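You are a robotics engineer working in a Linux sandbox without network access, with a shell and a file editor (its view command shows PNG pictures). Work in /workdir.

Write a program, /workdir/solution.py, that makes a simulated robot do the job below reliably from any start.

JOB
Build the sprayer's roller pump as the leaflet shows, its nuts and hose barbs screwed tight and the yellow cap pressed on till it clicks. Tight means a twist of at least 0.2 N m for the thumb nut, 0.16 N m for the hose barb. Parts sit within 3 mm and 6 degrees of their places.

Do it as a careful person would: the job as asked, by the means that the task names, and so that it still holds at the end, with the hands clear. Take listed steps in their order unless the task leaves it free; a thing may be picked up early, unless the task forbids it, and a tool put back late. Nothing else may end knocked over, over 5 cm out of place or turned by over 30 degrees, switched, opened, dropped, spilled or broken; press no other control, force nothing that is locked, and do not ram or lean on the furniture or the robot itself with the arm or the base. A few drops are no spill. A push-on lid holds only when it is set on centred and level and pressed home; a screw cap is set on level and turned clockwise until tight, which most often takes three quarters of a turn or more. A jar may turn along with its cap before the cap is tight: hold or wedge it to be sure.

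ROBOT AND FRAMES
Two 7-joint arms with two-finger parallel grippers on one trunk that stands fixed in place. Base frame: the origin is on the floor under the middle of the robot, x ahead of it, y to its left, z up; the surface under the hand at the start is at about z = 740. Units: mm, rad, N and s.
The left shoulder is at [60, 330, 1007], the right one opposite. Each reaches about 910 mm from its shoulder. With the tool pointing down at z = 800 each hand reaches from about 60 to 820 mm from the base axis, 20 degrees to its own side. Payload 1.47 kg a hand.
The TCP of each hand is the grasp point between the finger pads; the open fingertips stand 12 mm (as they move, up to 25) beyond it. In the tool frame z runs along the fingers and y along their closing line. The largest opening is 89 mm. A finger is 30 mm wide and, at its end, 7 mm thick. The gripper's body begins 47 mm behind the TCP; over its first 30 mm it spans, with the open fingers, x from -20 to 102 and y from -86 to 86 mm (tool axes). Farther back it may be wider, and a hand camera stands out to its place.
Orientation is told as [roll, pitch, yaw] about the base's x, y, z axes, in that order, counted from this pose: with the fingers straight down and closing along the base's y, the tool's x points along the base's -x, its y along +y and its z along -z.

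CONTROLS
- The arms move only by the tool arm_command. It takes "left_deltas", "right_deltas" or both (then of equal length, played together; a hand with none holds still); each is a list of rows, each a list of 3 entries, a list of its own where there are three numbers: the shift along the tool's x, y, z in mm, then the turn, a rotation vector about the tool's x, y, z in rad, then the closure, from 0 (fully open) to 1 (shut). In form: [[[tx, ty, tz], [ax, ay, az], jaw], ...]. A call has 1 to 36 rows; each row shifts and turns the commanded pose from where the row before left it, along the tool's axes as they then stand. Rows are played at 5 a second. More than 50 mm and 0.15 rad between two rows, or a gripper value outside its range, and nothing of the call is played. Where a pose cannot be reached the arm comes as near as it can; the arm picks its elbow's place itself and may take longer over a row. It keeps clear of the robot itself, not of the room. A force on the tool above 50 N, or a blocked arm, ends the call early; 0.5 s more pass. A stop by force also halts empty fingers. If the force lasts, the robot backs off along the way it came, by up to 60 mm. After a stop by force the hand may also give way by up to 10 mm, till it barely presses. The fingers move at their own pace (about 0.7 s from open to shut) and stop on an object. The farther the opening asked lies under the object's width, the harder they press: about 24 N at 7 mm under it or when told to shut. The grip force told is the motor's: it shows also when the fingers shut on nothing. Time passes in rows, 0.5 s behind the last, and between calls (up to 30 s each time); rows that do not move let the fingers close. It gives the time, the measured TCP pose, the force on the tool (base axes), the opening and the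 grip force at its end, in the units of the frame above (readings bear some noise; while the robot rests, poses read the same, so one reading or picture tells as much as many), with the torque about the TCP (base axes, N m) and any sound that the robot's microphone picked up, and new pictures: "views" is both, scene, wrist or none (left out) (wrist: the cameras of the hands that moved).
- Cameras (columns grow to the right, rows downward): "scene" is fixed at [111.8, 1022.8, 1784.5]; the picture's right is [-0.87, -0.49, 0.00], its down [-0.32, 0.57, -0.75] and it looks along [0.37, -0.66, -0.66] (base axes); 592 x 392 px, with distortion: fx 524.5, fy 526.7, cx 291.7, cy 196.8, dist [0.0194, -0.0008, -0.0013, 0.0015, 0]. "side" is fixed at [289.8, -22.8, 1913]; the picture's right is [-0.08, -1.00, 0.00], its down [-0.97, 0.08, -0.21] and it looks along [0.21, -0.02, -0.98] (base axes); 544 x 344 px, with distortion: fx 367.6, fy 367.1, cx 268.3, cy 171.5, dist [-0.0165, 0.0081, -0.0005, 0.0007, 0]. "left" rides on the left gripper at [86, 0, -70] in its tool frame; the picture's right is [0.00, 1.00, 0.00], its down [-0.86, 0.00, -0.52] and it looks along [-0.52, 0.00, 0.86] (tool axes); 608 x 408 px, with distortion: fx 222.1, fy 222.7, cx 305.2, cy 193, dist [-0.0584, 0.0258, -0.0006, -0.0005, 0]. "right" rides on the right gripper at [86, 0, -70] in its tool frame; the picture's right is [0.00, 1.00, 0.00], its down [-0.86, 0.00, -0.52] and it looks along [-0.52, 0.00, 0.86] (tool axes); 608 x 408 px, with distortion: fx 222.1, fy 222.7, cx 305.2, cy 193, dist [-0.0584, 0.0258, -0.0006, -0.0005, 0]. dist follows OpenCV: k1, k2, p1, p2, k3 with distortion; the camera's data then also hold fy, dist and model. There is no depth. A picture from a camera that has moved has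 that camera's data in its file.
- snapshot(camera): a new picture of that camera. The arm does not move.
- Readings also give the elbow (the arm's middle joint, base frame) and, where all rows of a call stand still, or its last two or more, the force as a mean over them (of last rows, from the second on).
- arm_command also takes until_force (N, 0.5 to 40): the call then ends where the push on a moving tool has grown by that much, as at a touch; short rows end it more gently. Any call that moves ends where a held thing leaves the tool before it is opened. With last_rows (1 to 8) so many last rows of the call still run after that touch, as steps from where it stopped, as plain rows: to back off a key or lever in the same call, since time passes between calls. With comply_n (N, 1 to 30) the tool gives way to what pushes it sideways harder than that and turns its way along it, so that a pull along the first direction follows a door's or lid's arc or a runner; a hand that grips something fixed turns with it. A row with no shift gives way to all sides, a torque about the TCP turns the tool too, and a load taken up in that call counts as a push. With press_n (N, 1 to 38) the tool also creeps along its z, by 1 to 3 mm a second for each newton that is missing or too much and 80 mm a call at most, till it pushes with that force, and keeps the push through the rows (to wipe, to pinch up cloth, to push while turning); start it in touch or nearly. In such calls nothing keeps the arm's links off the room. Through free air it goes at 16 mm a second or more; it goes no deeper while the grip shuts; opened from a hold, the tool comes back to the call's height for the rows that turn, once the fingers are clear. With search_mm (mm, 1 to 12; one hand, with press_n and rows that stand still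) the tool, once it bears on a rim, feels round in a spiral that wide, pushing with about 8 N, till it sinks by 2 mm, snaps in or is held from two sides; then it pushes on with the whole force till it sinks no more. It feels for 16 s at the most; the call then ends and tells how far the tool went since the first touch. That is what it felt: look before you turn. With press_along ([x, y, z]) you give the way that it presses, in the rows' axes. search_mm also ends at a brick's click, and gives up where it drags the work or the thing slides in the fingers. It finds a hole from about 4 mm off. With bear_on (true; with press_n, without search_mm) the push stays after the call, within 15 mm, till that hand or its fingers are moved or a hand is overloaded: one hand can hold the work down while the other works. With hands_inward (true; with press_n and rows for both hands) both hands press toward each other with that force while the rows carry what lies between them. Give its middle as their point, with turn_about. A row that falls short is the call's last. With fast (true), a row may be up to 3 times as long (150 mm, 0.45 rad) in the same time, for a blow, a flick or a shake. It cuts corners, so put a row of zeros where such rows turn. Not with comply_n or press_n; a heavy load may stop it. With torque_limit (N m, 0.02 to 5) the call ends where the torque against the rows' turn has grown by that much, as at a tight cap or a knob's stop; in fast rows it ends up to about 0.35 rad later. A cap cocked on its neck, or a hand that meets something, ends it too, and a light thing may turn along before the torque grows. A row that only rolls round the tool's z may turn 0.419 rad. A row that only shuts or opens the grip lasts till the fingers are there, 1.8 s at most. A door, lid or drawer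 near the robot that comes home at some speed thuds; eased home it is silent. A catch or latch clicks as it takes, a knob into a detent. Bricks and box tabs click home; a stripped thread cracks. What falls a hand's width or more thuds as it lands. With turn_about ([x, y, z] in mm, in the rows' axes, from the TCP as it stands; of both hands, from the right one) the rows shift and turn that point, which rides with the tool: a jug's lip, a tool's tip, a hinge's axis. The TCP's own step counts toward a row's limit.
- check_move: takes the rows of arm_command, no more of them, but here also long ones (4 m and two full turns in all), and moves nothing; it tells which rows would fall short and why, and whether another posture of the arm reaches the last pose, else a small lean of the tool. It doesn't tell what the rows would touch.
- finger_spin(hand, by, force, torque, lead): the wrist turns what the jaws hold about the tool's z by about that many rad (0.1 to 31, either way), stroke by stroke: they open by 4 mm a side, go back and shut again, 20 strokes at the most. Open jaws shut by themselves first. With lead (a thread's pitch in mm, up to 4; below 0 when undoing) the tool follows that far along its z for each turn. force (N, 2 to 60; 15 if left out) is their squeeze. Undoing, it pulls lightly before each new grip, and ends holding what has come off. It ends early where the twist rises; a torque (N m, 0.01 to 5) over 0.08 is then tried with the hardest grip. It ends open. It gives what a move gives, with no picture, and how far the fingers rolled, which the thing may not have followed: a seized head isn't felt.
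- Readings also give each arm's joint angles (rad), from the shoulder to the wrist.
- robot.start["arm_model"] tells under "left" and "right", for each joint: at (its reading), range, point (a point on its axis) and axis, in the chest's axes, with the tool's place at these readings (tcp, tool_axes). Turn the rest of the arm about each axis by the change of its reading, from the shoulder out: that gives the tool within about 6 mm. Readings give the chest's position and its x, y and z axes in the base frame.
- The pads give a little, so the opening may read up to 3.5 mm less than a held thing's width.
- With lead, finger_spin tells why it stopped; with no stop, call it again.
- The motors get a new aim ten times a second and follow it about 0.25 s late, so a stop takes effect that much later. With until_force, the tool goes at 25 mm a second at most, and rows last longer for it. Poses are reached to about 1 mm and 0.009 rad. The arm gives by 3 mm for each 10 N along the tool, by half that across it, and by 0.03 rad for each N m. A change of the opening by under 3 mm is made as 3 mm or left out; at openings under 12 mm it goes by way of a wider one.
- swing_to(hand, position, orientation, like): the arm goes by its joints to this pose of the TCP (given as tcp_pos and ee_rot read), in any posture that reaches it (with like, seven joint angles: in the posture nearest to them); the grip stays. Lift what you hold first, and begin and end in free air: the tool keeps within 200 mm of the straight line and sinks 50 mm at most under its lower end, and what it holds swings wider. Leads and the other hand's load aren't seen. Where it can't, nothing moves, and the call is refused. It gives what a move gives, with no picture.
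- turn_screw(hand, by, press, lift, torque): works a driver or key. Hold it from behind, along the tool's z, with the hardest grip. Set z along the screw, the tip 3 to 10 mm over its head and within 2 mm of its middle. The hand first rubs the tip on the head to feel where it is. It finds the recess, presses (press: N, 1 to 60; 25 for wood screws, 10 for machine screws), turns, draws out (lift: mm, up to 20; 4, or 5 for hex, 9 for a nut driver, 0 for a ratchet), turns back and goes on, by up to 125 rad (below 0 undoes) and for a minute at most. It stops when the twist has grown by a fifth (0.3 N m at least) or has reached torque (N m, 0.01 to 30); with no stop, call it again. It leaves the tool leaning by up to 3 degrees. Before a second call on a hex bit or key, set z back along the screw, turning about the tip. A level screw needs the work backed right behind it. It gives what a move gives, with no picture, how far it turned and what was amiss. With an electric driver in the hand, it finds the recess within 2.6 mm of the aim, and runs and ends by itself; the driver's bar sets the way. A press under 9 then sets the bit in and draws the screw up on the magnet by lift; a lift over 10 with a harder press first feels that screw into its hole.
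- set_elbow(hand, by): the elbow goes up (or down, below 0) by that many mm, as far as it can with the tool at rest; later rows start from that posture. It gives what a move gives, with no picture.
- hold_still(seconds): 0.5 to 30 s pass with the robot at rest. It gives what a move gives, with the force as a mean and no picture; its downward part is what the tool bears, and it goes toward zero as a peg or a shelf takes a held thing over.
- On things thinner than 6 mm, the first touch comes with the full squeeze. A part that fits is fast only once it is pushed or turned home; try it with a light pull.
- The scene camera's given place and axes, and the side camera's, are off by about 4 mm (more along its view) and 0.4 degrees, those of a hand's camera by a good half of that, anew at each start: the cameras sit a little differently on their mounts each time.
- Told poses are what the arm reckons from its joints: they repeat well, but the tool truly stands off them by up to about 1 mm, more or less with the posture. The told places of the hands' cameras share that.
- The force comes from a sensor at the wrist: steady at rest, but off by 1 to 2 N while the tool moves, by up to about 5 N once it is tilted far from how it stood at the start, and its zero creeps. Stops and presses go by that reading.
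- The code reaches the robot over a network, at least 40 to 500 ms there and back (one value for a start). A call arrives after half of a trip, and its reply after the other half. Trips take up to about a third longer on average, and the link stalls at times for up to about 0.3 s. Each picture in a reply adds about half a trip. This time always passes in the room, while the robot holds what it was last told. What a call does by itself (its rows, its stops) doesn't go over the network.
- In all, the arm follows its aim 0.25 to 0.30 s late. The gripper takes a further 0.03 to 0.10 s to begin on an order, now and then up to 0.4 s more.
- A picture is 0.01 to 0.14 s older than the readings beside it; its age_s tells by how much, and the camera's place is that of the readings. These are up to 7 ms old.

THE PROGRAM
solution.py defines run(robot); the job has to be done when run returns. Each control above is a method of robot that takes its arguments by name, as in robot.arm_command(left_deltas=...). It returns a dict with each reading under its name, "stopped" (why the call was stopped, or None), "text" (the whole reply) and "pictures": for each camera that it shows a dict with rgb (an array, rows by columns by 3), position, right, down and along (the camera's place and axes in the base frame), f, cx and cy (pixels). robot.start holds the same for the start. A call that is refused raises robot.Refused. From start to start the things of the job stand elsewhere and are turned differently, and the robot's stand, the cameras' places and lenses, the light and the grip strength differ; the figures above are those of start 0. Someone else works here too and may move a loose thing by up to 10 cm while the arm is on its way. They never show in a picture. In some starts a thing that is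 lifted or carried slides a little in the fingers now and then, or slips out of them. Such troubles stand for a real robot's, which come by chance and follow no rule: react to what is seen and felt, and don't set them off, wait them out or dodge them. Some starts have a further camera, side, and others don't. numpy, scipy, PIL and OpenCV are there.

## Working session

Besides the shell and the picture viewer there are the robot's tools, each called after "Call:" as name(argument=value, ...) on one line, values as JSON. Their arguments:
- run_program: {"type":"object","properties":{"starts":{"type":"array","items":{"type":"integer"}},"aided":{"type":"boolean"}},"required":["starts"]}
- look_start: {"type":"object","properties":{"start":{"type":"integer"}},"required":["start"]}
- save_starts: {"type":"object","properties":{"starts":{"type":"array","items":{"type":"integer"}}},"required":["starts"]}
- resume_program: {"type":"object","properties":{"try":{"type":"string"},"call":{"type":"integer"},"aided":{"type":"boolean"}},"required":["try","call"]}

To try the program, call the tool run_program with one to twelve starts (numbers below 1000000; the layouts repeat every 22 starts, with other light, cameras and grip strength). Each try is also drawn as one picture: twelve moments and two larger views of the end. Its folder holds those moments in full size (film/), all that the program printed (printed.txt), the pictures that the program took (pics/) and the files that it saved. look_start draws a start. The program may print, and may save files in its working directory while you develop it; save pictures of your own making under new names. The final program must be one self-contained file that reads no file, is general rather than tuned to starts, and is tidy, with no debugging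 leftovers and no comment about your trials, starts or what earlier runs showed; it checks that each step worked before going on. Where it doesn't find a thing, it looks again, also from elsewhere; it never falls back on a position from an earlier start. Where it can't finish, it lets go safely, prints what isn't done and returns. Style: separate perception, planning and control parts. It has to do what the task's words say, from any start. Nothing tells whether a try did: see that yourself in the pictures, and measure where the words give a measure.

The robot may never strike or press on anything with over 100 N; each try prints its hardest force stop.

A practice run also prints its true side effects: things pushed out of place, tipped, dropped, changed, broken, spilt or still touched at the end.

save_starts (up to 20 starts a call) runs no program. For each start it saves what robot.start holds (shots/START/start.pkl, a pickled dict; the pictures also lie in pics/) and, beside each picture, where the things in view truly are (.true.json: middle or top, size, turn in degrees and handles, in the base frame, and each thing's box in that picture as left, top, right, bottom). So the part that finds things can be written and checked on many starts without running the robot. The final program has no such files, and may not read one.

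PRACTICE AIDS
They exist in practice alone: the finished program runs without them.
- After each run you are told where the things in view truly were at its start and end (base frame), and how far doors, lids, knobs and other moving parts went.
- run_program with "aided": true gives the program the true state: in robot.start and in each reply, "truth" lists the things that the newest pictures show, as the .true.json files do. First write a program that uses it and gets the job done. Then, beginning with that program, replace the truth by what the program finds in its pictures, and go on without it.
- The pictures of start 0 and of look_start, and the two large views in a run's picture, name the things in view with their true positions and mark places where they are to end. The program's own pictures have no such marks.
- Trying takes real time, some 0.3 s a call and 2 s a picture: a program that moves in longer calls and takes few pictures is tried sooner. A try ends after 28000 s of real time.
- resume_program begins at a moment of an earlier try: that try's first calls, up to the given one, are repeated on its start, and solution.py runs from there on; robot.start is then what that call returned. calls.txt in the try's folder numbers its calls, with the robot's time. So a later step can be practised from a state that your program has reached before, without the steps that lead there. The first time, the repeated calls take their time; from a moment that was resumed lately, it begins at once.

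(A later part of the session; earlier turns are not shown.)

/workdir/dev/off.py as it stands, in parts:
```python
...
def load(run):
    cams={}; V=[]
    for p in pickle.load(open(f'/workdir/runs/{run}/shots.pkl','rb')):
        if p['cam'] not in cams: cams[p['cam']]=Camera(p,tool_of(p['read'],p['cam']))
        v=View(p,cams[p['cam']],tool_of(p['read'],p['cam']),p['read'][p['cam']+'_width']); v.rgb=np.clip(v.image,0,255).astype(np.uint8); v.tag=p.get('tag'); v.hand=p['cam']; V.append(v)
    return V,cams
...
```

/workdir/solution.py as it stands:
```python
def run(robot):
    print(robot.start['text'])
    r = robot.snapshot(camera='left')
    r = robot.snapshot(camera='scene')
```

View /tmp/a.png

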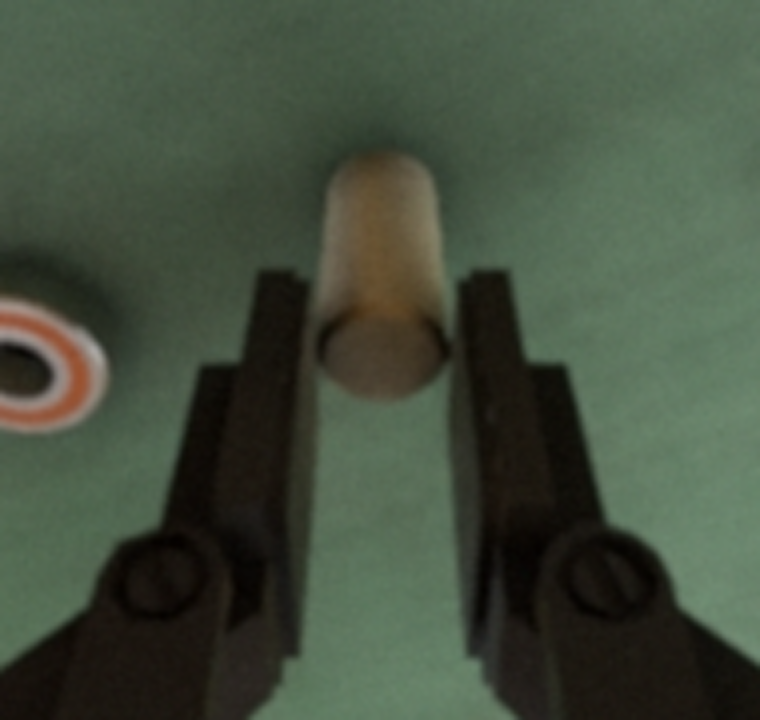

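Call:
resume_program(try="053_start369", call=72)

```text
start 369: the program ran to its end; ended at 138 s after 2 calls; force stops 0; side effects: pump roller is still touched; picture: runs/055_start369/film.png
truly, at the start (base frame, mm): slotted rotor middle [695.0, 317.0, 795.0], turned -76.0 degrees; pump roller middle [446.0, 134.0, 762.0], turned 107.0 degrees; pump roller middle [462.0, -31.0, 762.0], turned -174.0 degrees; pump roller middle [774.0, -34.0, 762.0], turned -93.0 degrees; pump roller middle [356.0, -136.0, 762.0], turned 97.0 degrees; pump roller middle [410.0, -205.0, 762.0], turned 82.0 degrees; pump roller middle [786.0, -154.0, 762.0], turned -22.0 degrees; pump roller middle [712.0, -13.0, 762.0], turned -99.0 degrees; pump roller middle [757.0, -211.0, 762.0], turned 47.0 degrees; end plate middle [612.0, 602.0, 752.0], turned 102.0 degrees; shaft seal middle [503.0, 462.0, 744.0], turned -52.0 degrees; pump bearing middle [451.0, 213.0, 745.0], turned -127.0 degrees; thumb nut middle [412.0, 45.0, 751.0], turned 35.0 degrees; thumb nut middle [661.0, -290.0, 751.0], turned 160.0 degrees; thumb nut middle [738.0, 67.0, 751.0], turned 157.0 degrees; thumb nut middle [647.0, -51.0, 751.0], turned -179.0 degrees
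truly, at the end (base frame, mm): slotted rotor middle [601.0, 100.0, 808.0], turned -90.0 degrees; pump roller middle [446.0, 134.0, 762.0], turned 107.0 degrees; pump roller middle [462.0, -31.0, 762.0], turned -174.0 degrees; pump roller middle [774.0, -34.0, 762.0], turned -93.0 degrees; pump roller middle [356.0, -136.0, 762.0], turned 97.0 degrees; pump roller middle [410.0, -205.0, 762.0], turned 82.0 degrees; pump roller middle [786.0, -154.0, 762.0], turned -22.0 degrees; pump roller middle [712.0, -13.0, 762.0], turned -99.0 degrees; pump roller middle [757.0, -211.0, 762.0], turned 47.0 degrees; end plate middle [612.0, 602.0, 752.0], turned 102.0 degrees; shaft seal middle [503.0, 462.0, 744.0], turned -52.0 degrees; pump bearing middle [451.0, 213.0, 745.0], turned -127.0 degrees; thumb nut middle [412.0, 45.0, 751.0], turned 35.0 degrees; thumb nut middle [661.0, -290.0, 751.0], turned 160.0 degrees; thumb nut middle [738.0, 67.0, 751.0], turned 157.0 degrees; thumb nut middle [647.0, -51.0, 751.0], turned -179.0 degrees
t: 137.2
left_tcp_pos: [445.0, 134.3, 795.3]
left_ee_rot: [0.002, 0.0, 2.62]
left_contact_force: [0.2, 0.1, -0.3]
left_mean force: [0.17, 0.19, -0.22]
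left_wrist_torque: [-0.03, 0.02, 0.01]
left_width: 18.9
left_grasp_force: 28.2
left_joint angles: [0.403, 0.178, 0.066, 2.386, -0.019, 0.579, -0.038]
left_elbow: [153.8, 286.1, 1285.9]
right_tcp_pos: [331.0, -478.9, 1020.5]
right_ee_rot: [0.0, 0.0, -2.072]
right_contact_force: [0.1, 0.3, 0.1]
right_mean force: [0.05, 0.4, 0.18]
right_wrist_torque: [-0.05, 0.01, -0.02]
right_width: 88.9
right_grasp_force: 0.2
right_joint angles: [-0.496, -0.585, -0.005, 2.416, -0.003, 1.311, -1.569]
right_elbow: [-44.1, -273.8, 1280.2]
left joints allow a turn about the tool's z of: [3.142, -3.142]
chest position: [-0.1, -0.1, 1006.9]
chest axes: [[1.0, 0.0, 0.0], [0.0, 1.0, 0.0], [0.0, 0.0, 1.0]]
```

```bash
cd /workdir && cp /tmp/final_C.py solution.py && cmp solution.py runs/053_start369/solution.py && echo restored
```

```text
restored
```

Call:
run_program(starts=[376,377,378,379,380,381,382,383,384,385,386,387])

```text
start 376: the program ran to its end; ended at 1774 s after 965 calls; force stops 0; side effects: none; picture: runs/056_start376/film.png
truly, at the start (base frame, mm): slotted rotor middle [700.0, 205.0, 795.0], turned -78.0 degrees; pump roller middle [483.0, 38.0, 762.0], turned 95.0 degrees; pump roller middle [426.0, -331.0, 762.0], turned -58.0 degrees; pump roller middle [771.0, -225.0, 762.0], turned -70.0 degrees; pump roller middle [764.0, -175.0, 762.0], turned 13.0 degrees; pump roller middle [817.0, -198.0, 762.0], turned -168.0 degrees; pump roller middle [719.0, -41.0, 762.0], turned 45.0 degrees; pump roller middle [501.0, -30.0, 762.0], turned 50.0 degrees; pump roller middle [672.0, -76.0, 762.0], turned 63.0 degrees; end plate middle [379.0, 414.0, 752.0], turned -157.0 degrees; shaft seal middle [685.0, 323.0, 744.0], turned -137.0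 degrees; pump bearing middle [591.0, 449.0, 745.0], turned -114.0 degrees; thumb nut middle [421.0, 116.0, 751.0], turned -128.0 degrees; thumb nut middle [369.0, -94.0, 751.0], turned -160.0 degrees; thumb nut middle [600.0, -331.0, 751.0], turned -8.0 degrees; thumb nut middle [724.0, 83.0, 751.0], turned 140.0 degrees
truly, at the end (base frame, mm): slotted rotor middle [600.0, 100.0, 808.0], turned -90.0 degrees; pump roller middle [633.0, 100.0, 792.0], turned 94.0 degrees; pump roller middle [577.0, 123.0, 792.0], turned -86.0 degrees; pump roller middle [577.0, 76.0, 792.0], turned -79.0 degrees; pump roller middle [624.0, 77.0, 792.0], turned -32.0 degrees; pump roller middle [601.0, 133.0, 792.0], turned -156.0 degrees; pump roller middle [601.0, 66.0, 792.0], turned 72.0 degrees; pump roller middle [624.0, 123.0, 792.0], turned 125.0 degrees; pump roller middle [568.0, 100.0, 792.0], turned 61.0 degrees; end plate middle [601.0, 100.0, 827.0], turned 180.0 degrees; shaft seal middle [601.0, 99.0, 827.0], turned -165.0 degrees; pump bearing middle [600.0, 100.0, 836.0], turned -150.0 degrees; thumb nut middle [641.0, 141.0, 834.0], turned -115.0 degrees; thumb nut middle [559.0, 141.0, 834.0], turned -136.0 degrees; thumb nut middle [641.0, 59.0, 834.0], turned 32.0 degrees; thumb nut middle [559.0, 59.0, 834.0], turned 152.0 degrees
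Setback: the left arm did not get there: stopped (left hand): the held thing left the tool; the commanded pose is now the measured one.
The pump is built.

start 377: the program ran to its end; ended at 1483 s after 813 calls; force stops 0; side effects: none; picture: runs/056_start377/film.png
truly, at the start (base frame, mm): slotted rotor middle [429.0, 292.0, 792.0], turned -167.0 degrees; pump roller middle [657.0, -178.0, 762.0], turned 48.0 degrees; pump roller middle [709.0, -231.0, 762.0], turned -75.0 degrees; pump roller middle [414.0, -67.0, 762.0], turned -100.0 degrees; pump roller middle [632.0, -301.0, 762.0], turned 96.0 degrees; pump roller middle [474.0, -191.0, 762.0], turned 129.0 degrees; pump roller middle [433.0, -300.0, 762.0], turned -5.0 degrees; pump roller middle [883.0, -169.0, 762.0], turned 3.0 degrees; pump roller middle [734.0, 4.0, 762.0], turned 45.0 degrees; end plate middle [654.0, 487.0, 752.0], turned -153.0 degrees; shaft seal middle [675.0, 242.0, 744.0], turned 23.0 degrees; pump bearing middle [532.0, 275.0, 745.0], turned -84.0 degrees; thumb nut middle [652.0, -252.0, 751.0], turned -61.0 degrees; thumb nut middle [383.0, -194.0, 751.0], turned -34.0 degrees; thumb nut middle [744.0, -292.0, 751.0], turned 25.0 degrees; thumb nut middle [737.0, -171.0, 751.0], turned -177.0 degrees
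truly, at the end (base frame, mm): slotted rotor middle [600.0, 50.0, 808.0], turned 137.0 degrees; pump roller middle [577.0, 26.0, 792.0], turned 63.0 degrees; pump roller middle [601.0, 17.0, 792.0], turned -31.0 degrees; pump roller middle [622.0, 73.0, 792.0], turned -36.0 degrees; pump roller middle [567.0, 50.0, 792.0], turned 130.0 degrees; pump roller middle [600.0, 85.0, 792.0], turned 101.0 degrees; pump roller middle [577.0, 73.0, 792.0], turned -40.0 degrees; pump roller middle [634.0, 51.0, 792.0], turned 79.0 degrees; pump roller middle [624.0, 27.0, 792.0], turned 52.0 degrees; end plate middle [600.0, 51.0, 827.0], turned -180.0 degrees; shaft seal middle [600.0, 50.0, 827.0], turned 0.0 degrees; pump bearing middle [600.0, 50.0, 836.0], turned -113.0 degrees; thumb nut middle [559.0, 91.0, 834.0], turned -33.0 degrees; thumb nut middle [641.0, 91.0, 834.0], turned -5.0 degrees; thumb nut middle [559.0, 9.0, 834.0], turned 51.0 degrees; thumb nut middle [641.0, 9.0, 834.0], turned -150.0 degrees
The pump is built.

start 378: the program ran to its end; ended at 2448 s after 1297 calls; force stops 0; side effects: none; picture: runs/056_start378/film.png
truly, at the start (base frame, mm): slotted rotor middle [454.0, 77.0, 795.0], turned -22.0 degrees; pump roller middle [697.0, -206.0, 762.0], turned 97.0 degrees; pump roller middle [455.0, -203.0, 762.0], turned -78.0 degrees; pump roller middle [729.0, -280.0, 762.0], turned 67.0 degrees; pump roller middle [450.0, -65.0, 762.0], turned -66.0 degrees; pump roller middle [521.0, -120.0, 762.0], turned 17.0 degrees; pump roller middle [756.0, -173.0, 762.0], turned 147.0 degrees; pump roller middle [477.0, -359.0, 762.0], turned -16.0 degrees; pump roller middle [522.0, -255.0, 762.0], turned 127.0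 degrees; end plate middle [521.0, 393.0, 752.0], turned -55.0 degrees; shaft seal middle [862.0, 350.0, 744.0], turned -99.0 degrees; pump bearing middle [771.0, 297.0, 745.0], turned 76.0 degrees; thumb nut middle [593.0, -454.0, 751.0], turned 91.0 degrees; thumb nut middle [763.0, -429.0, 751.0], turned -63.0 degrees; thumb nut middle [406.0, -286.0, 751.0], turned -156.0 degrees; thumb nut middle [773.0, 39.0, 751.0], turned 31.0 degrees
truly, at the end (base frame, mm): slotted rotor middle [651.0, 0.0, 808.0], turned 1.0 degrees; pump roller middle [628.0, -23.0, 792.0], turned 138.0 degrees; pump roller middle [628.0, 23.0, 792.0], turned -43.0 degrees; pump roller middle [673.0, -23.0, 792.0], turned 78.0 degrees; pump roller middle [673.0, 23.0, 792.0], turned 2.0 degrees; pump roller middle [650.0, 32.0, 792.0], turned -9.0 degrees; pump roller middle [651.0, -33.0, 792.0], turned 174.0 degrees; pump roller middle [617.0, 0.0, 792.0], turned 21.0 degrees; pump roller middle [684.0, 1.0, 792.0], turned 140.0 degrees; end plate middle [651.0, 0.0, 827.0], turned -90.0 degrees; shaft seal middle [862.0, 350.0, 744.0], turned -99.0 degrees; pump bearing middle [771.0, 297.0, 745.0], turned 76.0 degrees; thumb nut middle [609.0, 41.0, 834.0], turned 129.0 degrees; thumb nut middle [609.0, -41.0, 834.0], turned -25.0 degrees; thumb nut middle [691.0, 41.0, 834.0], turned -136.0 degrees; thumb nut middle [738.0, 40.0, 756.0], turned 167.0 degrees
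Setback: the right arm did not get there: stopped (right hand): the held thing left the tool; the commanded pose is now the measured one.
Setback: the right arm did not get there: stopped (right hand): the held thing left the tool; the commanded pose is now the measured one.
Setback: the left arm did not get there: stopped in row 4 (left hand): the held thing left the tool; the commanded pose is now the measured one.
Not done: thumb nut 4, seal 1, bearing 1, hose barb 1, hose barb 2, cap 1

start 379: the program ran to its end; ended at 1948 s after 955 calls; force stops 0; side effects: none; picture: runs/056_start379/film.png
truly, at the start (base frame, mm): slotted rotor middle [653.0, 356.0, 792.0], turned 26.0 degrees; pump roller middle [728.0, -15.0, 762.0], turned 168.0 degrees; pump roller middle [644.0, -215.0, 762.0], turned -131.0 degrees; pump roller middle [444.0, 87.0, 762.0], turned 51.0 degrees; pump roller middle [424.0, -153.0, 762.0], turned -25.0 degrees; pump roller middle [482.0, -248.0, 762.0], turned 4.0 degrees; pump roller middle [663.0, -61.0, 762.0], turned -106.0 degrees; pump roller middle [711.0, 158.0, 762.0], turned 21.0 degrees; pump roller middle [647.0, -131.0, 762.0], turned 47.0 degrees; end plate middle [615.0, 555.0, 752.0], turned 59.0 degrees; shaft seal middle [367.0, 237.0, 744.0], turned 64.0 degrees; pump bearing middle [733.0, 300.0, 745.0], turned -23.0 degrees; thumb nut middle [314.0, -26.0, 751.0], turned -34.0 degrees; thumb nut middle [413.0, -7.0, 751.0], turned -82.0 degrees; thumb nut middle [823.0, -225.0, 751.0], turned -18.0 degrees; thumb nut middle [767.0, -303.0, 751.0], turned 163.0 degrees
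truly, at the end (base frame, mm): slotted rotor middle [600.0, 100.0, 808.0], turned -44.0 degrees; pump roller middle [634.0, 100.0, 792.0], turned -161.0 degrees; pump roller middle [624.0, 77.0, 792.0], turned -157.0 degrees; pump roller middle [567.0, 100.0, 792.0], turned 10.0 degrees; pump roller middle [600.0, 67.0, 792.0], turned 1.0 degrees; pump roller middle [624.0, 124.0, 792.0], turned -16.0 degrees; pump roller middle [577.0, 77.0, 792.0], turned 4.0 degrees; pump roller middle [600.0, 134.0, 792.0], turned 34.0 degrees; end plate middle [600.0, 101.0, 827.0], turned 90.0 degrees; shaft seal middle [601.0, 100.0, 827.0], turned 60.0 degrees; pump bearing middle [600.0, 100.0, 836.0], turned -35.0 degrees; thumb nut middle [641.0, 141.0, 834.0], turned 9.0 degrees; thumb nut middle [559.0, 141.0, 834.0], turned -58.0 degrees; thumb nut middle [641.0, 59.0, 834.0], turned -7.0 degrees; thumb nut middle [559.0, 59.0, 834.0], turned -171.0 degrees; hose barb middle [600.0, 200.0, 811.0], turned 116.0 degrees
Setback: the rotor is not where it was.
Setback: the fingers missed the cap.
The pump is built.

start 380: the program ran to its end; ended at 1628 s after 908 calls; force stops 0; side effects: none; picture: runs/056_start380/film.png
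truly, at the start (base frame, mm): slotted rotor middle [374.0, 275.0, 795.0], turned 172.0 degrees; pump roller middle [679.0, -71.0, 762.0], turned 151.0 degrees; pump roller middle [481.0, -46.0, 762.0], turned -151.0 degrees; pump roller middle [643.0, -237.0, 762.0], turned -68.0 degrees; pump roller middle [777.0, -269.0, 762.0], turned 32.0 degrees; pump roller middle [474.0, 250.0, 762.0], turned -99.0 degrees; pump roller middle [753.0, 186.0, 762.0], turned -41.0 degrees; pump roller middle [788.0, -149.0, 762.0], turned -12.0 degrees; pump roller middle [729.0, 113.0, 762.0], turned 42.0 degrees; end plate middle [582.0, 612.0, 752.0], turned 66.0 degrees; shaft seal middle [816.0, 525.0, 744.0], turned 32.0 degrees; pump bearing middle [911.0, 455.0, 745.0], turned 77.0 degrees; thumb nut middle [749.0, -98.0, 751.0], turned 93.0 degrees; thumb nut middle [596.0, -215.0, 751.0], turned -128.0 degrees; thumb nut middle [690.0, -10.0, 751.0], turned 96.0 degrees; thumb nut middle [656.0, -146.0, 751.0], turned 133.0 degrees
truly, at the end (base frame, mm): pump roller middle [577.0, 175.0, 792.0], turned -113.0 degrees; pump roller middle [599.0, 234.0, 792.0], turned -169.0 degrees; pump roller middle [633.0, 201.0, 792.0], turned 17.0 degrees; pump roller middle [624.0, 178.0, 792.0], turned 82.0 degrees; pump roller middle [568.0, 199.0, 792.0], turned -10.0 degrees; pump roller middle [602.0, 167.0, 792.0], turned -10.0 degrees; pump roller middle [576.0, 223.0, 792.0], turned 27.0 degrees; end plate middle [601.0, 200.0, 827.0], turned 0.0 degrees; shaft seal middle [601.0, 200.0, 827.0], turned -30.0 degrees; pump bearing middle [601.0, 200.0, 836.0], turned -9.0 degrees; thumb nut middle [641.0, 159.0, 834.0], turned 132.0 degrees; thumb nut middle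 [559.0, 159.0, 834.0], turned -101.0 degrees; thumb nut middle [641.0, 241.0, 834.0], turned 109.0 degrees; thumb nut middle [559.0, 241.0, 834.0], turned 172.0 degrees; hose barb middle [600.0, 300.0, 811.0], turned 53.0 degrees; hose barb middle [600.0, 100.0, 811.0], turned 99.0 degrees
The pump is built.

start 381: the program ran to its end; ended at 1617 s after 942 calls; force stops 0; side effects: none; picture: runs/056_start381/film.png
truly, at the start (base frame, mm): slotted rotor middle [700.0, -99.0, 795.0], turned -80.0 degrees; pump roller middle [696.0, -416.0, 762.0], turned -122.0 degrees; pump roller middle [401.0, 4.0, 762.0], turned 105.0 degrees; pump roller middle [676.0, -312.0, 762.0], turned 6.0 degrees; pump roller middle [708.0, -203.0, 762.0], turned 124.0 degrees; pump roller middle [556.0, -400.0, 762.0], turned -68.0 degrees; pump roller middle [645.0, -182.0, 762.0], turned 160.0 degrees; pump roller middle [800.0, -302.0, 762.0], turned -13.0 degrees; pump roller middle [358.0, -232.0, 762.0], turned 28.0 degrees; end plate middle [728.0, 309.0, 752.0], turned -15.0 degrees; shaft seal middle [466.0, 363.0, 744.0], turned 129.0 degrees; pump bearing middle [446.0, 261.0, 745.0], turned -66.0 degrees; thumb nut middle [489.0, -46.0, 751.0], turned 170.0 degrees; thumb nut middle [688.0, -261.0, 751.0], turned 55.0 degrees; thumb nut middle [737.0, -285.0, 751.0], turned -5.0 degrees; thumb nut middle [782.0, -346.0, 751.0], turned -90.0 degrees
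truly, at the end (base frame, mm): slotted rotor middle [600.0, 0.0, 808.0], turned -43.0 degrees; pump roller middle [601.0, -34.0, 792.0], turned -40.0 degrees; pump roller middle [598.0, 33.0, 792.0], turned 116.0 degrees; pump roller middle [578.0, -24.0, 792.0], turned 31.0 degrees; pump roller middle [625.0, -23.0, 792.0], turned 82.0 degrees; pump roller middle [567.0, -2.0, 792.0], turned 152.0 degrees; pump roller middle [634.0, 2.0, 792.0], turned -57.0 degrees; pump roller middle [622.0, 24.0, 792.0], turned 34.0 degrees; end plate middle [600.0, 0.0, 827.0], turned -90.0 degrees; pump bearing middle [600.0, 0.0, 836.0], turned -76.0 degrees; thumb nut middle [641.0, 41.0, 834.0], turned -44.0 degrees; thumb nut middle [559.0, 41.0, 834.0], turned 96.0 degrees; thumb nut middle [559.0, -41.0, 834.0], turned 21.0 degrees; thumb nut middle [641.0, -41.0, 834.0], turned -63.0 degrees; hose barb middle [600.0, -100.0, 811.0], turned 56.0 degrees; hose barb middle [600.0, 100.0, 811.0], turned -32.0 degrees
Setback: the right arm did not get there: stopped (right hand): the held thing left the tool; the commanded pose is now the measured one.
The pump is built.

start 382: the program ran to its end; ended at 1617 s after 943 calls; force stops 0; side effects: none; picture: runs/056_start382/film.png
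truly, at the start (base frame, mm): slotted rotor middle [384.0, 197.0, 795.0], turned -128.0 degrees; pump roller middle [485.0, 49.0, 762.0], turned -53.0 degrees; pump roller middle [848.0, -21.0, 762.0], turned 105.0 degrees; pump roller middle [764.0, -97.0, 762.0], turned 133.0 degrees; pump roller middle [655.0, -66.0, 762.0], turned 179.0 degrees; pump roller middle [691.0, 303.0, 762.0], turned 80.0 degrees; pump roller middle [418.0, -20.0, 762.0], turned 72.0 degrees; pump roller middle [378.0, -14.0, 762.0], turned 35.0 degrees; pump roller middle [407.0, -145.0, 762.0], turned -165.0 degrees; end plate middle [540.0, 624.0, 752.0], turned -156.0 degrees; shaft seal middle [481.0, 273.0, 744.0], turned 167.0 degrees; pump bearing middle [808.0, 578.0, 745.0], turned 89.0 degrees; thumb nut middle [722.0, 177.0, 751.0], turned 178.0 degrees; thumb nut middle [558.0, -235.0, 751.0], turned -94.0 degrees; thumb nut middle [784.0, -28.0, 751.0], turned 0.0 degrees; thumb nut middle [489.0, 115.0, 751.0], turned 149.0 degrees
truly, at the end (base frame, mm): slotted rotor middle [600.0, 200.0, 808.0], turned -134.0 degrees; pump roller middle [600.0, 233.0, 792.0], turned -100.0 degrees; pump roller middle [624.0, 176.0, 792.0], turned 52.0 degrees; pump roller middle [601.0, 168.0, 792.0], turned 157.0 degrees; pump roller middle [577.0, 175.0, 792.0], turned -112.0 degrees; pump roller middle [568.0, 199.0, 792.0], turned 61.0 degrees; pump roller middle [624.0, 223.0, 792.0], turned 151.0 degrees; pump roller middle [634.0, 200.0, 792.0], turned 59.0 degrees; pump roller middle [578.0, 222.0, 792.0], turned -123.0 degrees; end plate middle [601.0, 200.0, 827.0], turned 180.0 degrees; pump bearing middle [601.0, 200.0, 836.0], turned 42.0 degrees; thumb nut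 middle [559.0, 241.0, 834.0], turned -156.0 degrees; thumb nut middle [559.0, 159.0, 834.0], turned -66.0 degrees; thumb nut middle [641.0, 159.0, 834.0], turned -65.0 degrees; thumb nut middle [641.0, 241.0, 834.0], turned 147.0 degrees; hose barb middle [600.0, 300.0, 811.0], turned 133.0 degrees
Setback: the fingers missed the thumb nut.
The pump is built.

start 383: the program ran to its end; ended at 1666 s after 881 calls; force stops 0; side effects: none; picture: runs/056_start383/film.png
truly, at the start (base frame, mm): slotted rotor middle [674.0, 255.0, 795.0], turned 180.0 degrees; pump roller middle [478.0, -190.0, 762.0], turned -93.0 degrees; pump roller middle [481.0, 228.0, 762.0], turned 28.0 degrees; pump roller middle [759.0, 135.0, 762.0], turned -112.0 degrees; pump roller middle [668.0, -237.0, 762.0], turned 6.0 degrees; pump roller middle [541.0, -284.0, 762.0], turned 137.0 degrees; pump roller middle [766.0, -253.0, 762.0], turned -154.0 degrees; pump roller middle [612.0, -376.0, 762.0], turned -101.0 degrees; pump roller middle [751.0, 55.0, 762.0], turned 87.0 degrees; end plate middle [588.0, 565.0, 752.0], turned -36.0 degrees; shaft seal middle [431.0, 368.0, 744.0], turned 40.0 degrees; pump bearing middle [781.0, 387.0, 745.0], turned -39.0 degrees; thumb nut middle [672.0, -83.0, 751.0], turned 7.0 degrees; thumb nut middle [472.0, 21.0, 751.0], turned -168.0 degrees; thumb nut middle [383.0, 22.0, 751.0], turned -94.0 degrees; thumb nut middle [692.0, -35.0, 751.0], turned -162.0 degrees
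truly, at the end (base frame, mm): slotted rotor middle [600.0, 100.0, 808.0], turned 176.0 degrees; pump roller middle [625.0, 122.0, 792.0], turned -18.0 degrees; pump roller middle [634.0, 98.0, 792.0], turned 28.0 degrees; pump roller middle [603.0, 134.0, 792.0], turned -121.0 degrees; pump roller middle [575.0, 78.0, 792.0], turned 31.0 degrees; pump roller middle [578.0, 125.0, 792.0], turned 106.0 degrees; pump roller middle [598.0, 66.0, 792.0], turned -84.0 degrees; pump roller middle [568.0, 103.0, 792.0], turned -65.0 degrees; pump roller middle [623.0, 75.0, 792.0], turned 78.0 degrees; end plate middle [601.0, 100.0, 827.0], turned -90.0 degrees; shaft seal middle [601.0, 100.0, 827.0], turned 14.0 degrees; pump bearing middle [601.0, 100.0, 836.0], turned -77.0 degrees; thumb nut middle [559.0, 59.0, 834.0], turned 0.0 degrees; thumb nut middle [559.0, 141.0, 834.0], turned -99.0 degrees; thumb nut middle [641.0, 141.0, 834.0], turned -67.0 degrees; thumb nut middle [641.0, 59.0, 834.0], turned -109.0 degrees
Setback: the left arm did not get there: stopped (left hand): the held thing left the tool; the commanded pose is now the measured one.
The pump is built.

start 384: the program ran to its end; ended at 1571 s after 909 calls; force stops 0; side effects: none; picture: runs/056_start384/film.png
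truly, at the start (base frame, mm): slotted rotor middle [450.0, 224.0, 792.0], turned 135.0 degrees; pump roller middle [484.0, -70.0, 762.0], turned 21.0 degrees; pump roller middle [482.0, -265.0, 762.0], turned 146.0 degrees; pump roller middle [466.0, 94.0, 762.0], turned 22.0 degrees; pump roller middle [757.0, -130.0, 762.0], turned -173.0 degrees; pump roller middle [794.0, -252.0, 762.0], turned 72.0 degrees; pump roller middle [642.0, -327.0, 762.0], turned 150.0 degrees; pump roller middle [761.0, -77.0, 762.0], turned 83.0 degrees; pump roller middle [443.0, -161.0, 762.0], turned -103.0 degrees; end plate middle [497.0, 403.0, 752.0], turned -73.0 degrees; shaft seal middle [891.0, 258.0, 744.0], turned 123.0 degrees; pump bearing middle [727.0, 192.0, 745.0], turned 43.0 degrees; thumb nut middle [750.0, -440.0, 751.0], turned -116.0 degrees; thumb nut middle [717.0, -275.0, 751.0], turned 83.0 degrees; thumb nut middle [739.0, -386.0, 751.0], turned 21.0 degrees; thumb nut middle [713.0, -180.0, 751.0], turned 164.0 degrees
truly, at the end (base frame, mm): slotted rotor middle [600.0, 0.0, 808.0], turned 135.0 degrees; pump roller middle [567.0, 0.0, 792.0], turned 2.0 degrees; pump roller middle [601.0, -33.0, 792.0], turned -153.0 degrees; pump roller middle [633.0, 1.0, 792.0], turned -173.0 degrees; pump roller middle [600.0, 34.0, 792.0], turned 138.0 degrees; pump roller middle [623.0, -23.0, 792.0], turned 122.0 degrees; pump roller middle [623.0, 23.0, 792.0], turned 56.0 degrees; pump roller middle [577.0, -23.0, 792.0], turned -25.0 degrees; end plate middle [601.0, 0.0, 827.0], turned -90.0 degrees; shaft seal middle [601.0, 0.0, 827.0], turned 34.0 degrees; pump bearing middle [601.0, 0.0, 836.0], turned 76.0 degrees; thumb nut middle [641.0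, -41.0, 834.0], turned -108.0 degrees; thumb nut middle [641.0, 41.0, 834.0], turned 110.0 degrees; thumb nut middle [559.0, -41.0, 834.0], turned 103.0 degrees; thumb nut middle [559.0, 41.0, 834.0], turned 158.0 degrees; hose barb middle [600.0, 100.0, 811.0], turned -63.0 degrees
Setback: the fingers missed the thumb nut.
The pump is built.

start 385: the program ran to its end; ended at 1889 s after 1072 calls; force stops 0; side effects: none; picture: runs/056_start385/film.png
truly, at the start (base frame, mm): slotted rotor middle [408.0, 56.0, 795.0], turned 170.0 degrees; pump roller middle [381.0, -137.0, 762.0], turned 93.0 degrees; pump roller middle [651.0, -212.0, 762.0], turned 157.0 degrees; pump roller middle [756.0, 27.0, 762.0], turned -62.0 degrees; pump roller middle [624.0, -68.0, 762.0], turned 100.0 degrees; pump roller middle [628.0, -286.0, 762.0], turned -92.0 degrees; pump roller middle [746.0, -16.0, 762.0], turned -46.0 degrees; pump roller middle [736.0, -85.0, 762.0], turned -170.0 degrees; pump roller middle [665.0, -122.0, 762.0], turned 178.0 degrees; end plate middle [599.0, 473.0, 752.0], turned -96.0 degrees; shaft seal middle [675.0, 302.0, 744.0], turned -88.0 degrees; pump bearing middle [843.0, 401.0, 745.0], turned -132.0 degrees; thumb nut middle [734.0, 220.0, 751.0], turned 160.0 degrees; thumb nut middle [392.0, -200.0, 751.0], turned 133.0 degrees; thumb nut middle [449.0, -220.0, 751.0], turned 133.0 degrees; thumb nut middle [779.0, -237.0, 751.0], turned -2.0 degrees
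truly, at the end (base frame, mm): slotted rotor middle [600.0, 100.0, 808.0], turned -178.0 degrees; pump roller middle [624.0, 124.0, 792.0], turned -178.0 degrees; pump roller middle [567.0, 99.0, 792.0], turned 177.0 degrees; pump roller middle [624.0, 78.0, 792.0], turned -50.0 degrees; pump roller middle [576.0, 123.0, 792.0], turned -122.0 degrees; pump roller middle [633.0, 101.0, 792.0], turned -20.0 degrees; pump roller middle [601.0, 67.0, 792.0], turned -128.0 degrees; pump roller middle [578.0, 75.0, 792.0], turned -165.0 degrees; end plate middle [601.0, 100.0, 827.0], turned -90.0 degrees; shaft seal middle [601.0, 100.0, 827.0], turned -94.0 degrees; pump bearing middle [601.0, 100.0, 836.0], turned -157.0 degrees; thumb nut middle [559.0, 59.0, 834.0], turned -174.0 degrees; thumb nut middle [641.0, 141.0, 834.0], turned 159.0 degrees; thumb nut middle [559.0, 141.0, 834.0], turned 171.0 degrees; thumb nut middle [641.0, 59.0, 834.0], turned 24.0 degrees; hose barb middle [600.0, 200.0, 811.0], turned 42.0 degrees
Setback: the left arm did not get there: stopped (left hand): the held thing left the tool; the commanded pose is now the measured one.
Setback: the left arm did not get there: stopped in row 5 (left hand): the held thing left the tool; the commanded pose is now the measured one.
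Setback: the left arm did not get there: stopped (left hand): the held thing left the tool; the commanded pose is now the measured one.
The pump is built.

start 386: the program ran to its end; ended at 1788 s after 876 calls; force stops 0; side effects: none; picture: runs/056_start386/film.png
truly, at the start (base frame, mm): slotted rotor middle [357.0, 215.0, 792.0], turned 103.0 degrees; pump roller middle [729.0, 146.0, 762.0], turned -25.0 degrees; pump roller middle [395.0, -123.0, 762.0], turned 24.0 degrees; pump roller middle [484.0, -341.0, 762.0], turned 11.0 degrees; pump roller middle [476.0, -24.0, 762.0], turned -81.0 degrees; pump roller middle [598.0, -407.0, 762.0], turned 68.0 degrees; pump roller middle [732.0, -29.0, 762.0], turned 161.0 degrees; pump roller middle [780.0, -139.0, 762.0], turned 178.0 degrees; pump roller middle [724.0, -289.0, 762.0], turned 110.0 degrees; end plate middle [711.0, 579.0, 752.0], turned -20.0 degrees; shaft seal middle [733.0, 260.0, 744.0], turned -172.0 degrees; pump bearing middle [620.0, 316.0, 745.0], turned 38.0 degrees; thumb nut middle [747.0, 86.0, 751.0], turned -7.0 degrees; thumb nut middle [451.0, 98.0, 751.0], turned -168.0 degrees; thumb nut middle [574.0, -324.0, 751.0], turned 71.0 degrees; thumb nut middle [693.0, -138.0, 751.0], turned 10.0 degrees
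truly, at the end (base frame, mm): slotted rotor middle [600.0, 100.0, 808.0], turned 180.0 degrees; pump roller middle [623.0, 124.0, 792.0], turned 18.0 degrees; pump roller middle [632.0, 100.0, 792.0], turned 49.0 degrees; pump roller middle [577.0, 124.0, 792.0], turned -19.0 degrees; pump roller middle [624.0, 76.0, 792.0], turned -56.0 degrees; pump roller middle [568.0, 100.0, 792.0], turned 103.0 degrees; pump roller middle [600.0, 68.0, 792.0], turned -171.0 degrees; pump roller middle [600.0, 134.0, 792.0], turned -160.0 degrees; pump roller middle [576.0, 76.0, 792.0], turned 131.0 degrees; end plate middle [600.0, 100.0, 827.0], turned 0.0 degrees; shaft seal middle [599.0, 100.0, 827.0], turned 115.0 degrees; pump bearing middle [600.0, 100.0, 836.0], turned 55.0 degrees; thumb nut middle [641.0, 59.0, 834.0], turned -27.0 degrees; thumb nut middle [641.0, 141.0, 834.0], turned -156.0 degrees; thumb nut middle [559.0, 141.0, 834.0], turned 110.0 degrees; thumb nut middle [559.0, 59.0, 834.0], turned 19.0 degrees
Setback: the fingers missed the end plate.
The pump is built.

start 387: the program ran to its end; ended at 1697 s after 906 calls; force stops 0; side effects: none; picture: runs/056_start387/film.png
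truly, at the start (base frame, mm): slotted rotor middle [687.0, 336.0, 795.0], turned 27.0 degrees; pump roller middle [493.0, -33.0, 762.0], turned -166.0 degrees; pump roller middle [476.0, 71.0, 762.0], turned 149.0 degrees; pump roller middle [423.0, -57.0, 762.0], turned 16.0 degrees; pump roller middle [740.0, -233.0, 762.0], turned 92.0 degrees; pump roller middle [692.0, -202.0, 762.0], turned 82.0 degrees; pump roller middle [415.0, 117.0, 762.0], turned -114.0 degrees; pump roller middle [380.0, -295.0, 762.0], turned -123.0 degrees; pump roller middle [561.0, -325.0, 762.0], turned -168.0 degrees; end plate middle [625.0, 542.0, 752.0], turned 68.0 degrees; shaft seal middle [750.0, 224.0, 744.0], turned -80.0 degrees; pump bearing middle [459.0, 321.0, 745.0], turned -32.0 degrees; thumb nut middle [730.0, -41.0, 751.0], turned -143.0 degrees; thumb nut middle [654.0, -335.0, 751.0], turned 11.0 degrees; thumb nut middle [444.0, -148.0, 751.0], turned -82.0 degrees; thumb nut middle [673.0, -144.0, 751.0], turned -177.0 degrees
truly, at the end (base frame, mm): slotted rotor middle [600.0, 100.0, 808.0], turned 0.0 degrees; pump roller middle [577.0, 124.0, 792.0], turned -155.0 degrees; pump roller middle [624.0, 123.0, 792.0], turned -152.0 degrees; pump roller middle [601.0, 133.0, 792.0], turned -7.0 degrees; pump roller middle [624.0, 77.0, 792.0], turned 51.0 degrees; pump roller middle [601.0, 65.0, 792.0], turned 90.0 degrees; pump roller middle [634.0, 99.0, 792.0], turned -90.0 degrees; pump roller middle [577.0, 76.0, 792.0], turned -125.0 degrees; end plate middle [601.0, 100.0, 827.0], turned 0.0 degrees; shaft seal middle [601.0, 100.0, 827.0], turned 54.0 degrees; pump bearing middle [601.0, 100.0, 836.0], turned -70.0 degrees; thumb nut middle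 [641.0, 59.0, 834.0], turned -135.0 degrees; thumb nut middle [559.0, 59.0, 834.0], turned 66.0 degrees; thumb nut middle [641.0, 141.0, 834.0], turned -58.0 degrees; thumb nut middle [559.0, 141.0, 834.0], turned -155.0 degrees; hose barb middle [600.0, 200.0, 811.0], turned 86.0 degrees
Setback: the thumb nut is not where it was.
Setback: the right arm did not get there: stopped in row 5 (right hand): the held thing left the tool; the commanded pose is now the measured one.
The pump is built.
```

```bash
cd /workdir && python - <<'E'
import cv2,glob,numpy as np,json
d='runs/056_start378/pics/'
pics=sorted(glob.glob(d+'*t.png'),key=lambda f:int(f.split('/')[-1].split('_')[0]))
P=np.array([738,40,756.])
T=[]
for f in pics[-44:]:
    j=json.load(open(f[:-4]+'.json'))
    v=P-np.array(j['position']); z=v@j['along']
    if z<=0: continue
    u=j['cx']+j['f']*(v@j['right'])/z; w=j['cy']+j['f']*(v@j['down'])/z
    if not(20<u<590 and 20<w<380): continue
    im=cv2.imread(f); im=cv2.copyMakeBorder(im,60,60,60,60,cv2.BORDER_CONSTANT)
    c=im[int(w)+20:int(w)+100,int(u)+20:int(u)+100]
    c=cv2.resize(c,(240,240),interpolation=cv2.INTER_CUBIC); cv2.putText(c,f.split('/')[-1][:-4],(3,14),0,0.5,(0,255,255),1); T.append(c)
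T=T[-20:]
while len(T)%5: T.append(np.zeros_like(T[0]))
cv2.imwrite('/tmp/a.png',np.vstack([np.hstack(T[i:i+5]) for i in range(0,len(T),5)]))
E
sed -n 430,596p solution.py
```

```text
                   for share in (0, 0.2, 0.4, 0.7) for side in (-1, 1)]
        return np.stack(neck + forearm + [(neck[2] + wrist) / 2], axis=1)


class Kind:
    """A kind of thing: its shape and colour, and the tilts at which it can rest on a level top.

    period is the turn about its axis after which it looks the same, 0 for a round thing.
    levels are the heights at which other things can rest on it.
    spots are (colour, points, weight): the points show in that colour, or do not if the weight is below 0.
    bores are the radii of the holes in its bottom and top, 0 for a closed end, where these tell it from a like thing.
    """

    def __init__(self, name, count, shape, colour, tilts=(0,), period=0.0, levels=(), two_ended=False, bores=()):
        self.name, self.count, self.shape, self.colour = name, count, shape, colour
        self.tilts, self.period, self.levels, self.two_ended = np.radians(tilts), period, levels, two_ended
        self.height, self.bores = float(shape.corners[:, 2].max()), bores
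        self.spots = self.skin_spots()
        self.skin = np.vstack([np.linspace(*np.split(solid.corners(), 2), 9).reshape(-1, 3) for solid in shape.solids])

    def rests(self):
        """Lists of rotations in which the thing can rest: one for each tilt and, if it leans, each quarter circle."""
        step = min(0.3, 9 / self.shape.reach)
        spins = np.linspace(0, self.period, int(np.ceil(self.period / step)) or 1, endpoint=False)
        for tilt in self.tilts:
            if tilt % np.pi == 0:
                yield [turn(Z * spin) @ turn(Y * tilt) for spin in spins]
                continue
            for yaws in np.split(np.arange(24) * np.pi / 12, 4)[2 * self.two_ended:]:
                yield [turn(Z * yaw) @ turn(Y * tilt) @ turn(Z * spin)
                       for yaw in yaws for spin in (spins if self.shape.reach > 50 else [0])]

    def skin_spots(self):
        """The thing's colour is to show just under its skin, and not a little way outside it."""
        depth = float(np.clip(self.shape.reach / 20, 1.5, 3))
        low, high = self.shape.corners.min(0) - 4 * depth, self.shape.corners.max(0) + 4 * depth
        points = np.random.default_rng(0).uniform(low, high, (6000, 3))
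        distance = self.shape.distance(points) / depth
        count = int(np.clip(2.5 * self.shape.reach, 50, 150))
        return [(self.colour, points[(distance < -0.7) & (distance > -2)][:count], 1.5),
                (self.colour, points[(distance > 1.5) & (distance < 3) & (points[:, 2] > 0)][:count], -0.6)]


PUMP = Kind('pump body', 1, BODY, 'red', period=np.pi, levels=(BASE_TOP,))
PUMP.spots = [('red', np.vstack([ring(14.5, PORT_TOP, 8, port) for port in PORTS]), 0.5),
              ('pale', ring(59, FACE, 24), 0.5),
              ('table', box(-72, 72, -127, 127, 0, 4).corners(), -0.3),
              ('table', box(-84, 84, -139, 139, 0, 4).corners(), 0.3)]
ROLLER_RACK = Kind('rack', 1, RACK, 'wood', period=np.pi, levels=(4.0, 15.0))
ROTOR_BLOCK = Kind('block', 1, BLOCK, 'wood', period=np.pi / 2, levels=(6.3, 24.3))
ROTOR = Kind('rotor', 1,
             Shape([SlottedDrum(41.5, STUB, 61.6, SLOTS, SLOT_RADIUS, 10.0), Tube(7.5, 0, 111, chamfer=1.5)]),
             'brown', tilts=(0, 25, 90), period=2 * np.pi / SLOTS)
ROLLER = Kind('roller', SLOTS, Shape([Tube(9.5, 0, 44, chamfer=1.2)]), 'pale', tilts=(0, 90), two_ended=True)
PLATE = Kind('end plate', 1,
             Shape([Tube(67.5, 0, PLATE_THICKNESS, 17.7), Tube(23.6, PLATE_THICKNESS - 1, BOSS_TOP, 17.7),
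                    Tube(20, 0, POCKET_FLOOR, 8.0, plain=True)],
                   [circle_edge(8.0, POCKET_FLOOR)] + [circle_edge(4.6, PLATE_THICKNESS, stud) for stud in STUDS]),
             'pale', period=np.pi / 2)
NUT = Kind('thumb nut', len(STUDS), Shape([Tube(7.8, 0, 11.5, 4.0), Tube(12.7, 11, 23, 4.0)]), 'yellow',
           tilts=(0, 66, 90, 180), bores=(4.0, 4.0))
SEAL = Kind('seal', 1, Shape([Tube(17.3, 0, 8, 7.6, chamfer=0.8)]), 'dark', tilts=(0, 90), two_ended=True)
BEARING = Kind('bearing', 1,
               Shape([Tube(17.5, 0, 11, 7.6)], [circle_edge(r, z) for r in (10.6, 14.7) for z in (0, 11)]),
               'shiny', tilts=(0, 90), two_ended=True)
BARB = Kind('hose barb', len(PORTS),
            Shape([Tube(9.2, 0, 12), Prism(ring(15.4, 0, 6, phase=np.pi / 6), 11.4, 24.6), Tube(9.4, 24, 52)],
                  [circle_edge(6.3, z) for z in (0, 52)]),
            'dark', tilts=(0, 97.4), period=np.pi / 3)
CAP = Kind('cap', 1, Shape([Tube(12.2, 0, 21.5, chamfer=1.2)], [circle_edge(7.8, 0)]), 'yellow',
           tilts=(0, 90, 180), bores=(7.8, 0.0))
ROTOR_TEETH = np.vstack([ring(r, z, SLOTS, phase=np.pi / SLOTS) for r in (18, 28, 38) for z in (22, 58)])
ROTOR.spots[0] = ('brown', ROTOR_TEETH, 1.0)
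ROTOR.spots.append(('grey', np.vstack([ring(3, z, 3) for z in (85, 97, 108)]), 1.0))
PLATE.spots.append(('pale', STUDS + 0.7 * PLATE_THICKNESS * Z, -0.4))
TENT = Kind('leaflet', 1, LEAFLET, 'pale')
LARGE_PARTS, SMALL_PARTS = (ROTOR, PLATE), (ROLLER, NUT, CAP, BEARING, BARB, SEAL)
SHAFT_TOP = FLOOR - STUB + ROTOR.height

# Parts that sink in are known by a circle of some colour and radius on their end face.
END_FACES = {ROLLER: ('pale', 3.5), SEAL: ('dark', 12.5), BEARING: ('orange', 12.6)}

# Against the pump's bare metal, some parts stand out by other colours than on the table.
SPOTS_ON_PUMP = {ROLLER: [('ivory', points, weight) for _, points, weight in ROLLER.spots],
                 BEARING: [('orange', ring(12.6, BEARING.height, 16), 1.5), ('orange', ring(17, 5, 16), -0.6),
                           ('orange', ring(4, BEARING.height, 6), -0.6)]}


class Thing:
    """A thing of some kind at a pose."""

    def __init__(self, kind, pose):
        self.kind, self.pose = kind, pose

    @property
    def middle(self):
        return apply(self.pose, self.kind.shape.middle)

    @property
    def axis(self):
        return self.pose[:3, 2]

    @property
    def corners(self):
        return apply(self.pose, self.kind.shape.corners)

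    def base_down(self):
        """The same thing, with the lower of two like ends counted as its base."""
        flipped = self.kind.two_ended and self.axis[2] < 0
        return Thing(self.kind, self.pose @ frame(self.kind.height * Z, turn(X * np.pi))) if flipped else self

    def rest_at(self, pose):
        """Takes a pose, lowered onto the table."""
        resting = Thing(self.kind, pose).base_down()
        self.pose = shifted(resting.pose, (TABLE - resting.corners[:, 2].min()) * Z)

    def other_rests(self):
        """The thing in the same place, tipped into the other ways in which it might rest."""
        across = unit(np.cross(Z, self.axis)) if abs(self.axis[2]) < 0.99 else X
        tilts = [tilt * side for tilt in self.kind.tilts for side in (1, -1)[:1 + (0 < tilt < np.pi)]]
        for tilt in tilts:
            if abs(tilt - tilt_of(self.pose)) > 0.2 and (np.sin(tilt) ** 2 > 0.5) == (abs(self.axis[2]) < 0.7):
                other = Thing(self.kind, turned(self.pose, across * (tilt - tilt_of(self.pose)), self.middle))
                other.pose = shifted(other.pose, (self.corners[:, 2].min() - other.corners[:, 2].min()) * Z)
                yield other

    def slid(self):
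        """A lying thing, slid some way along its length to either side."""
        way = unit(self.axis * [1, 1, 0]) * self.kind.height
        return [Thing(self.kind, shifted(self.pose, share * way)) for share in (-0.4, -0.2, 0.2, 0.4)
                if abs(self.axis[2]) < 0.5]

    def distance(self, points):
        return self.kind.shape.distance(apply(inverse(self.pose), points))

    def hides(self, points, eye):
        back = inverse(self.pose)
        return self.kind.shape.hides(apply(back, points), apply(back, eye))


# ======================================================================================================================
# Perception
# ======================================================================================================================

TABLE_COLOUR = np.array([92.0, 118.0, 102.0])
DOUBTFUL, PERCHED, LIKELY, SURE = 0.7, 0.75, 0.98, 1.15
FAILED_FITS = (ValueError, cv2.error)  # raised where pictures show too little to work on
MOUNT_SPREAD = np.array([2.5, 2.5, 2.5, 0.005, 0.005, 0.005])

# Tests on a pixel's redness log(R/G), blueness log(B/G) and brightness (the table's is 1), after white balance.
COLOURS = {
    'table': lambda red, blue, light: red < -0.125,
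    'pale': lambda red, blue, light: ((red > -0.125) & (red < 0.125 - 0.2 * blue) & (blue > -0.28 - 0.7 * red)
                                      & (light > np.clip(0.9 + 1.5 * blue - red, 0.5, 0.78))),
    'ivory': lambda red, blue, light: (red > -0.125) & (red < 0.15) & (blue < 0.01) & (blue > -0.3) & (light > 0.8),
    'dark': lambda red, blue, light: (red > -0.125) & (red < 0.2) & (blue > -0.3) & (light < 0.82),
    'yellow': lambda red, blue, light: (red > -0.1) & (blue < -0.27) & (blue < -0.13 - 1.7 * red) & (light > 0.3),
    'wood': lambda red, blue, light: (red > 0.11) & (blue < -0.08) & (blue > -0.13 - 1.7 * red) & (light > 0.8),
    'brown': lambda red, blue, light: (red > 0.08) & (blue < 0.2 - 0.55 * red) & (light < 1.05),
    'grey': lambda red, blue, light: abs(red) < 0.125,
    'shiny': lambda red, blue, light: ((red > -0.1) & (blue > -0.15 - 1.2 * red)
                                       & (light > np.clip(0.7 - 0.8 * red, 0.35, 0.7))),
    'orange': lambda red, blue, light: (red > 0.25) & (blue < -0.3 * red) & (blue > -0.13 - 1.7 * red),
    'red': lambda red, blue, light: (red > 0.5) & (blue > -0.3),
}
```

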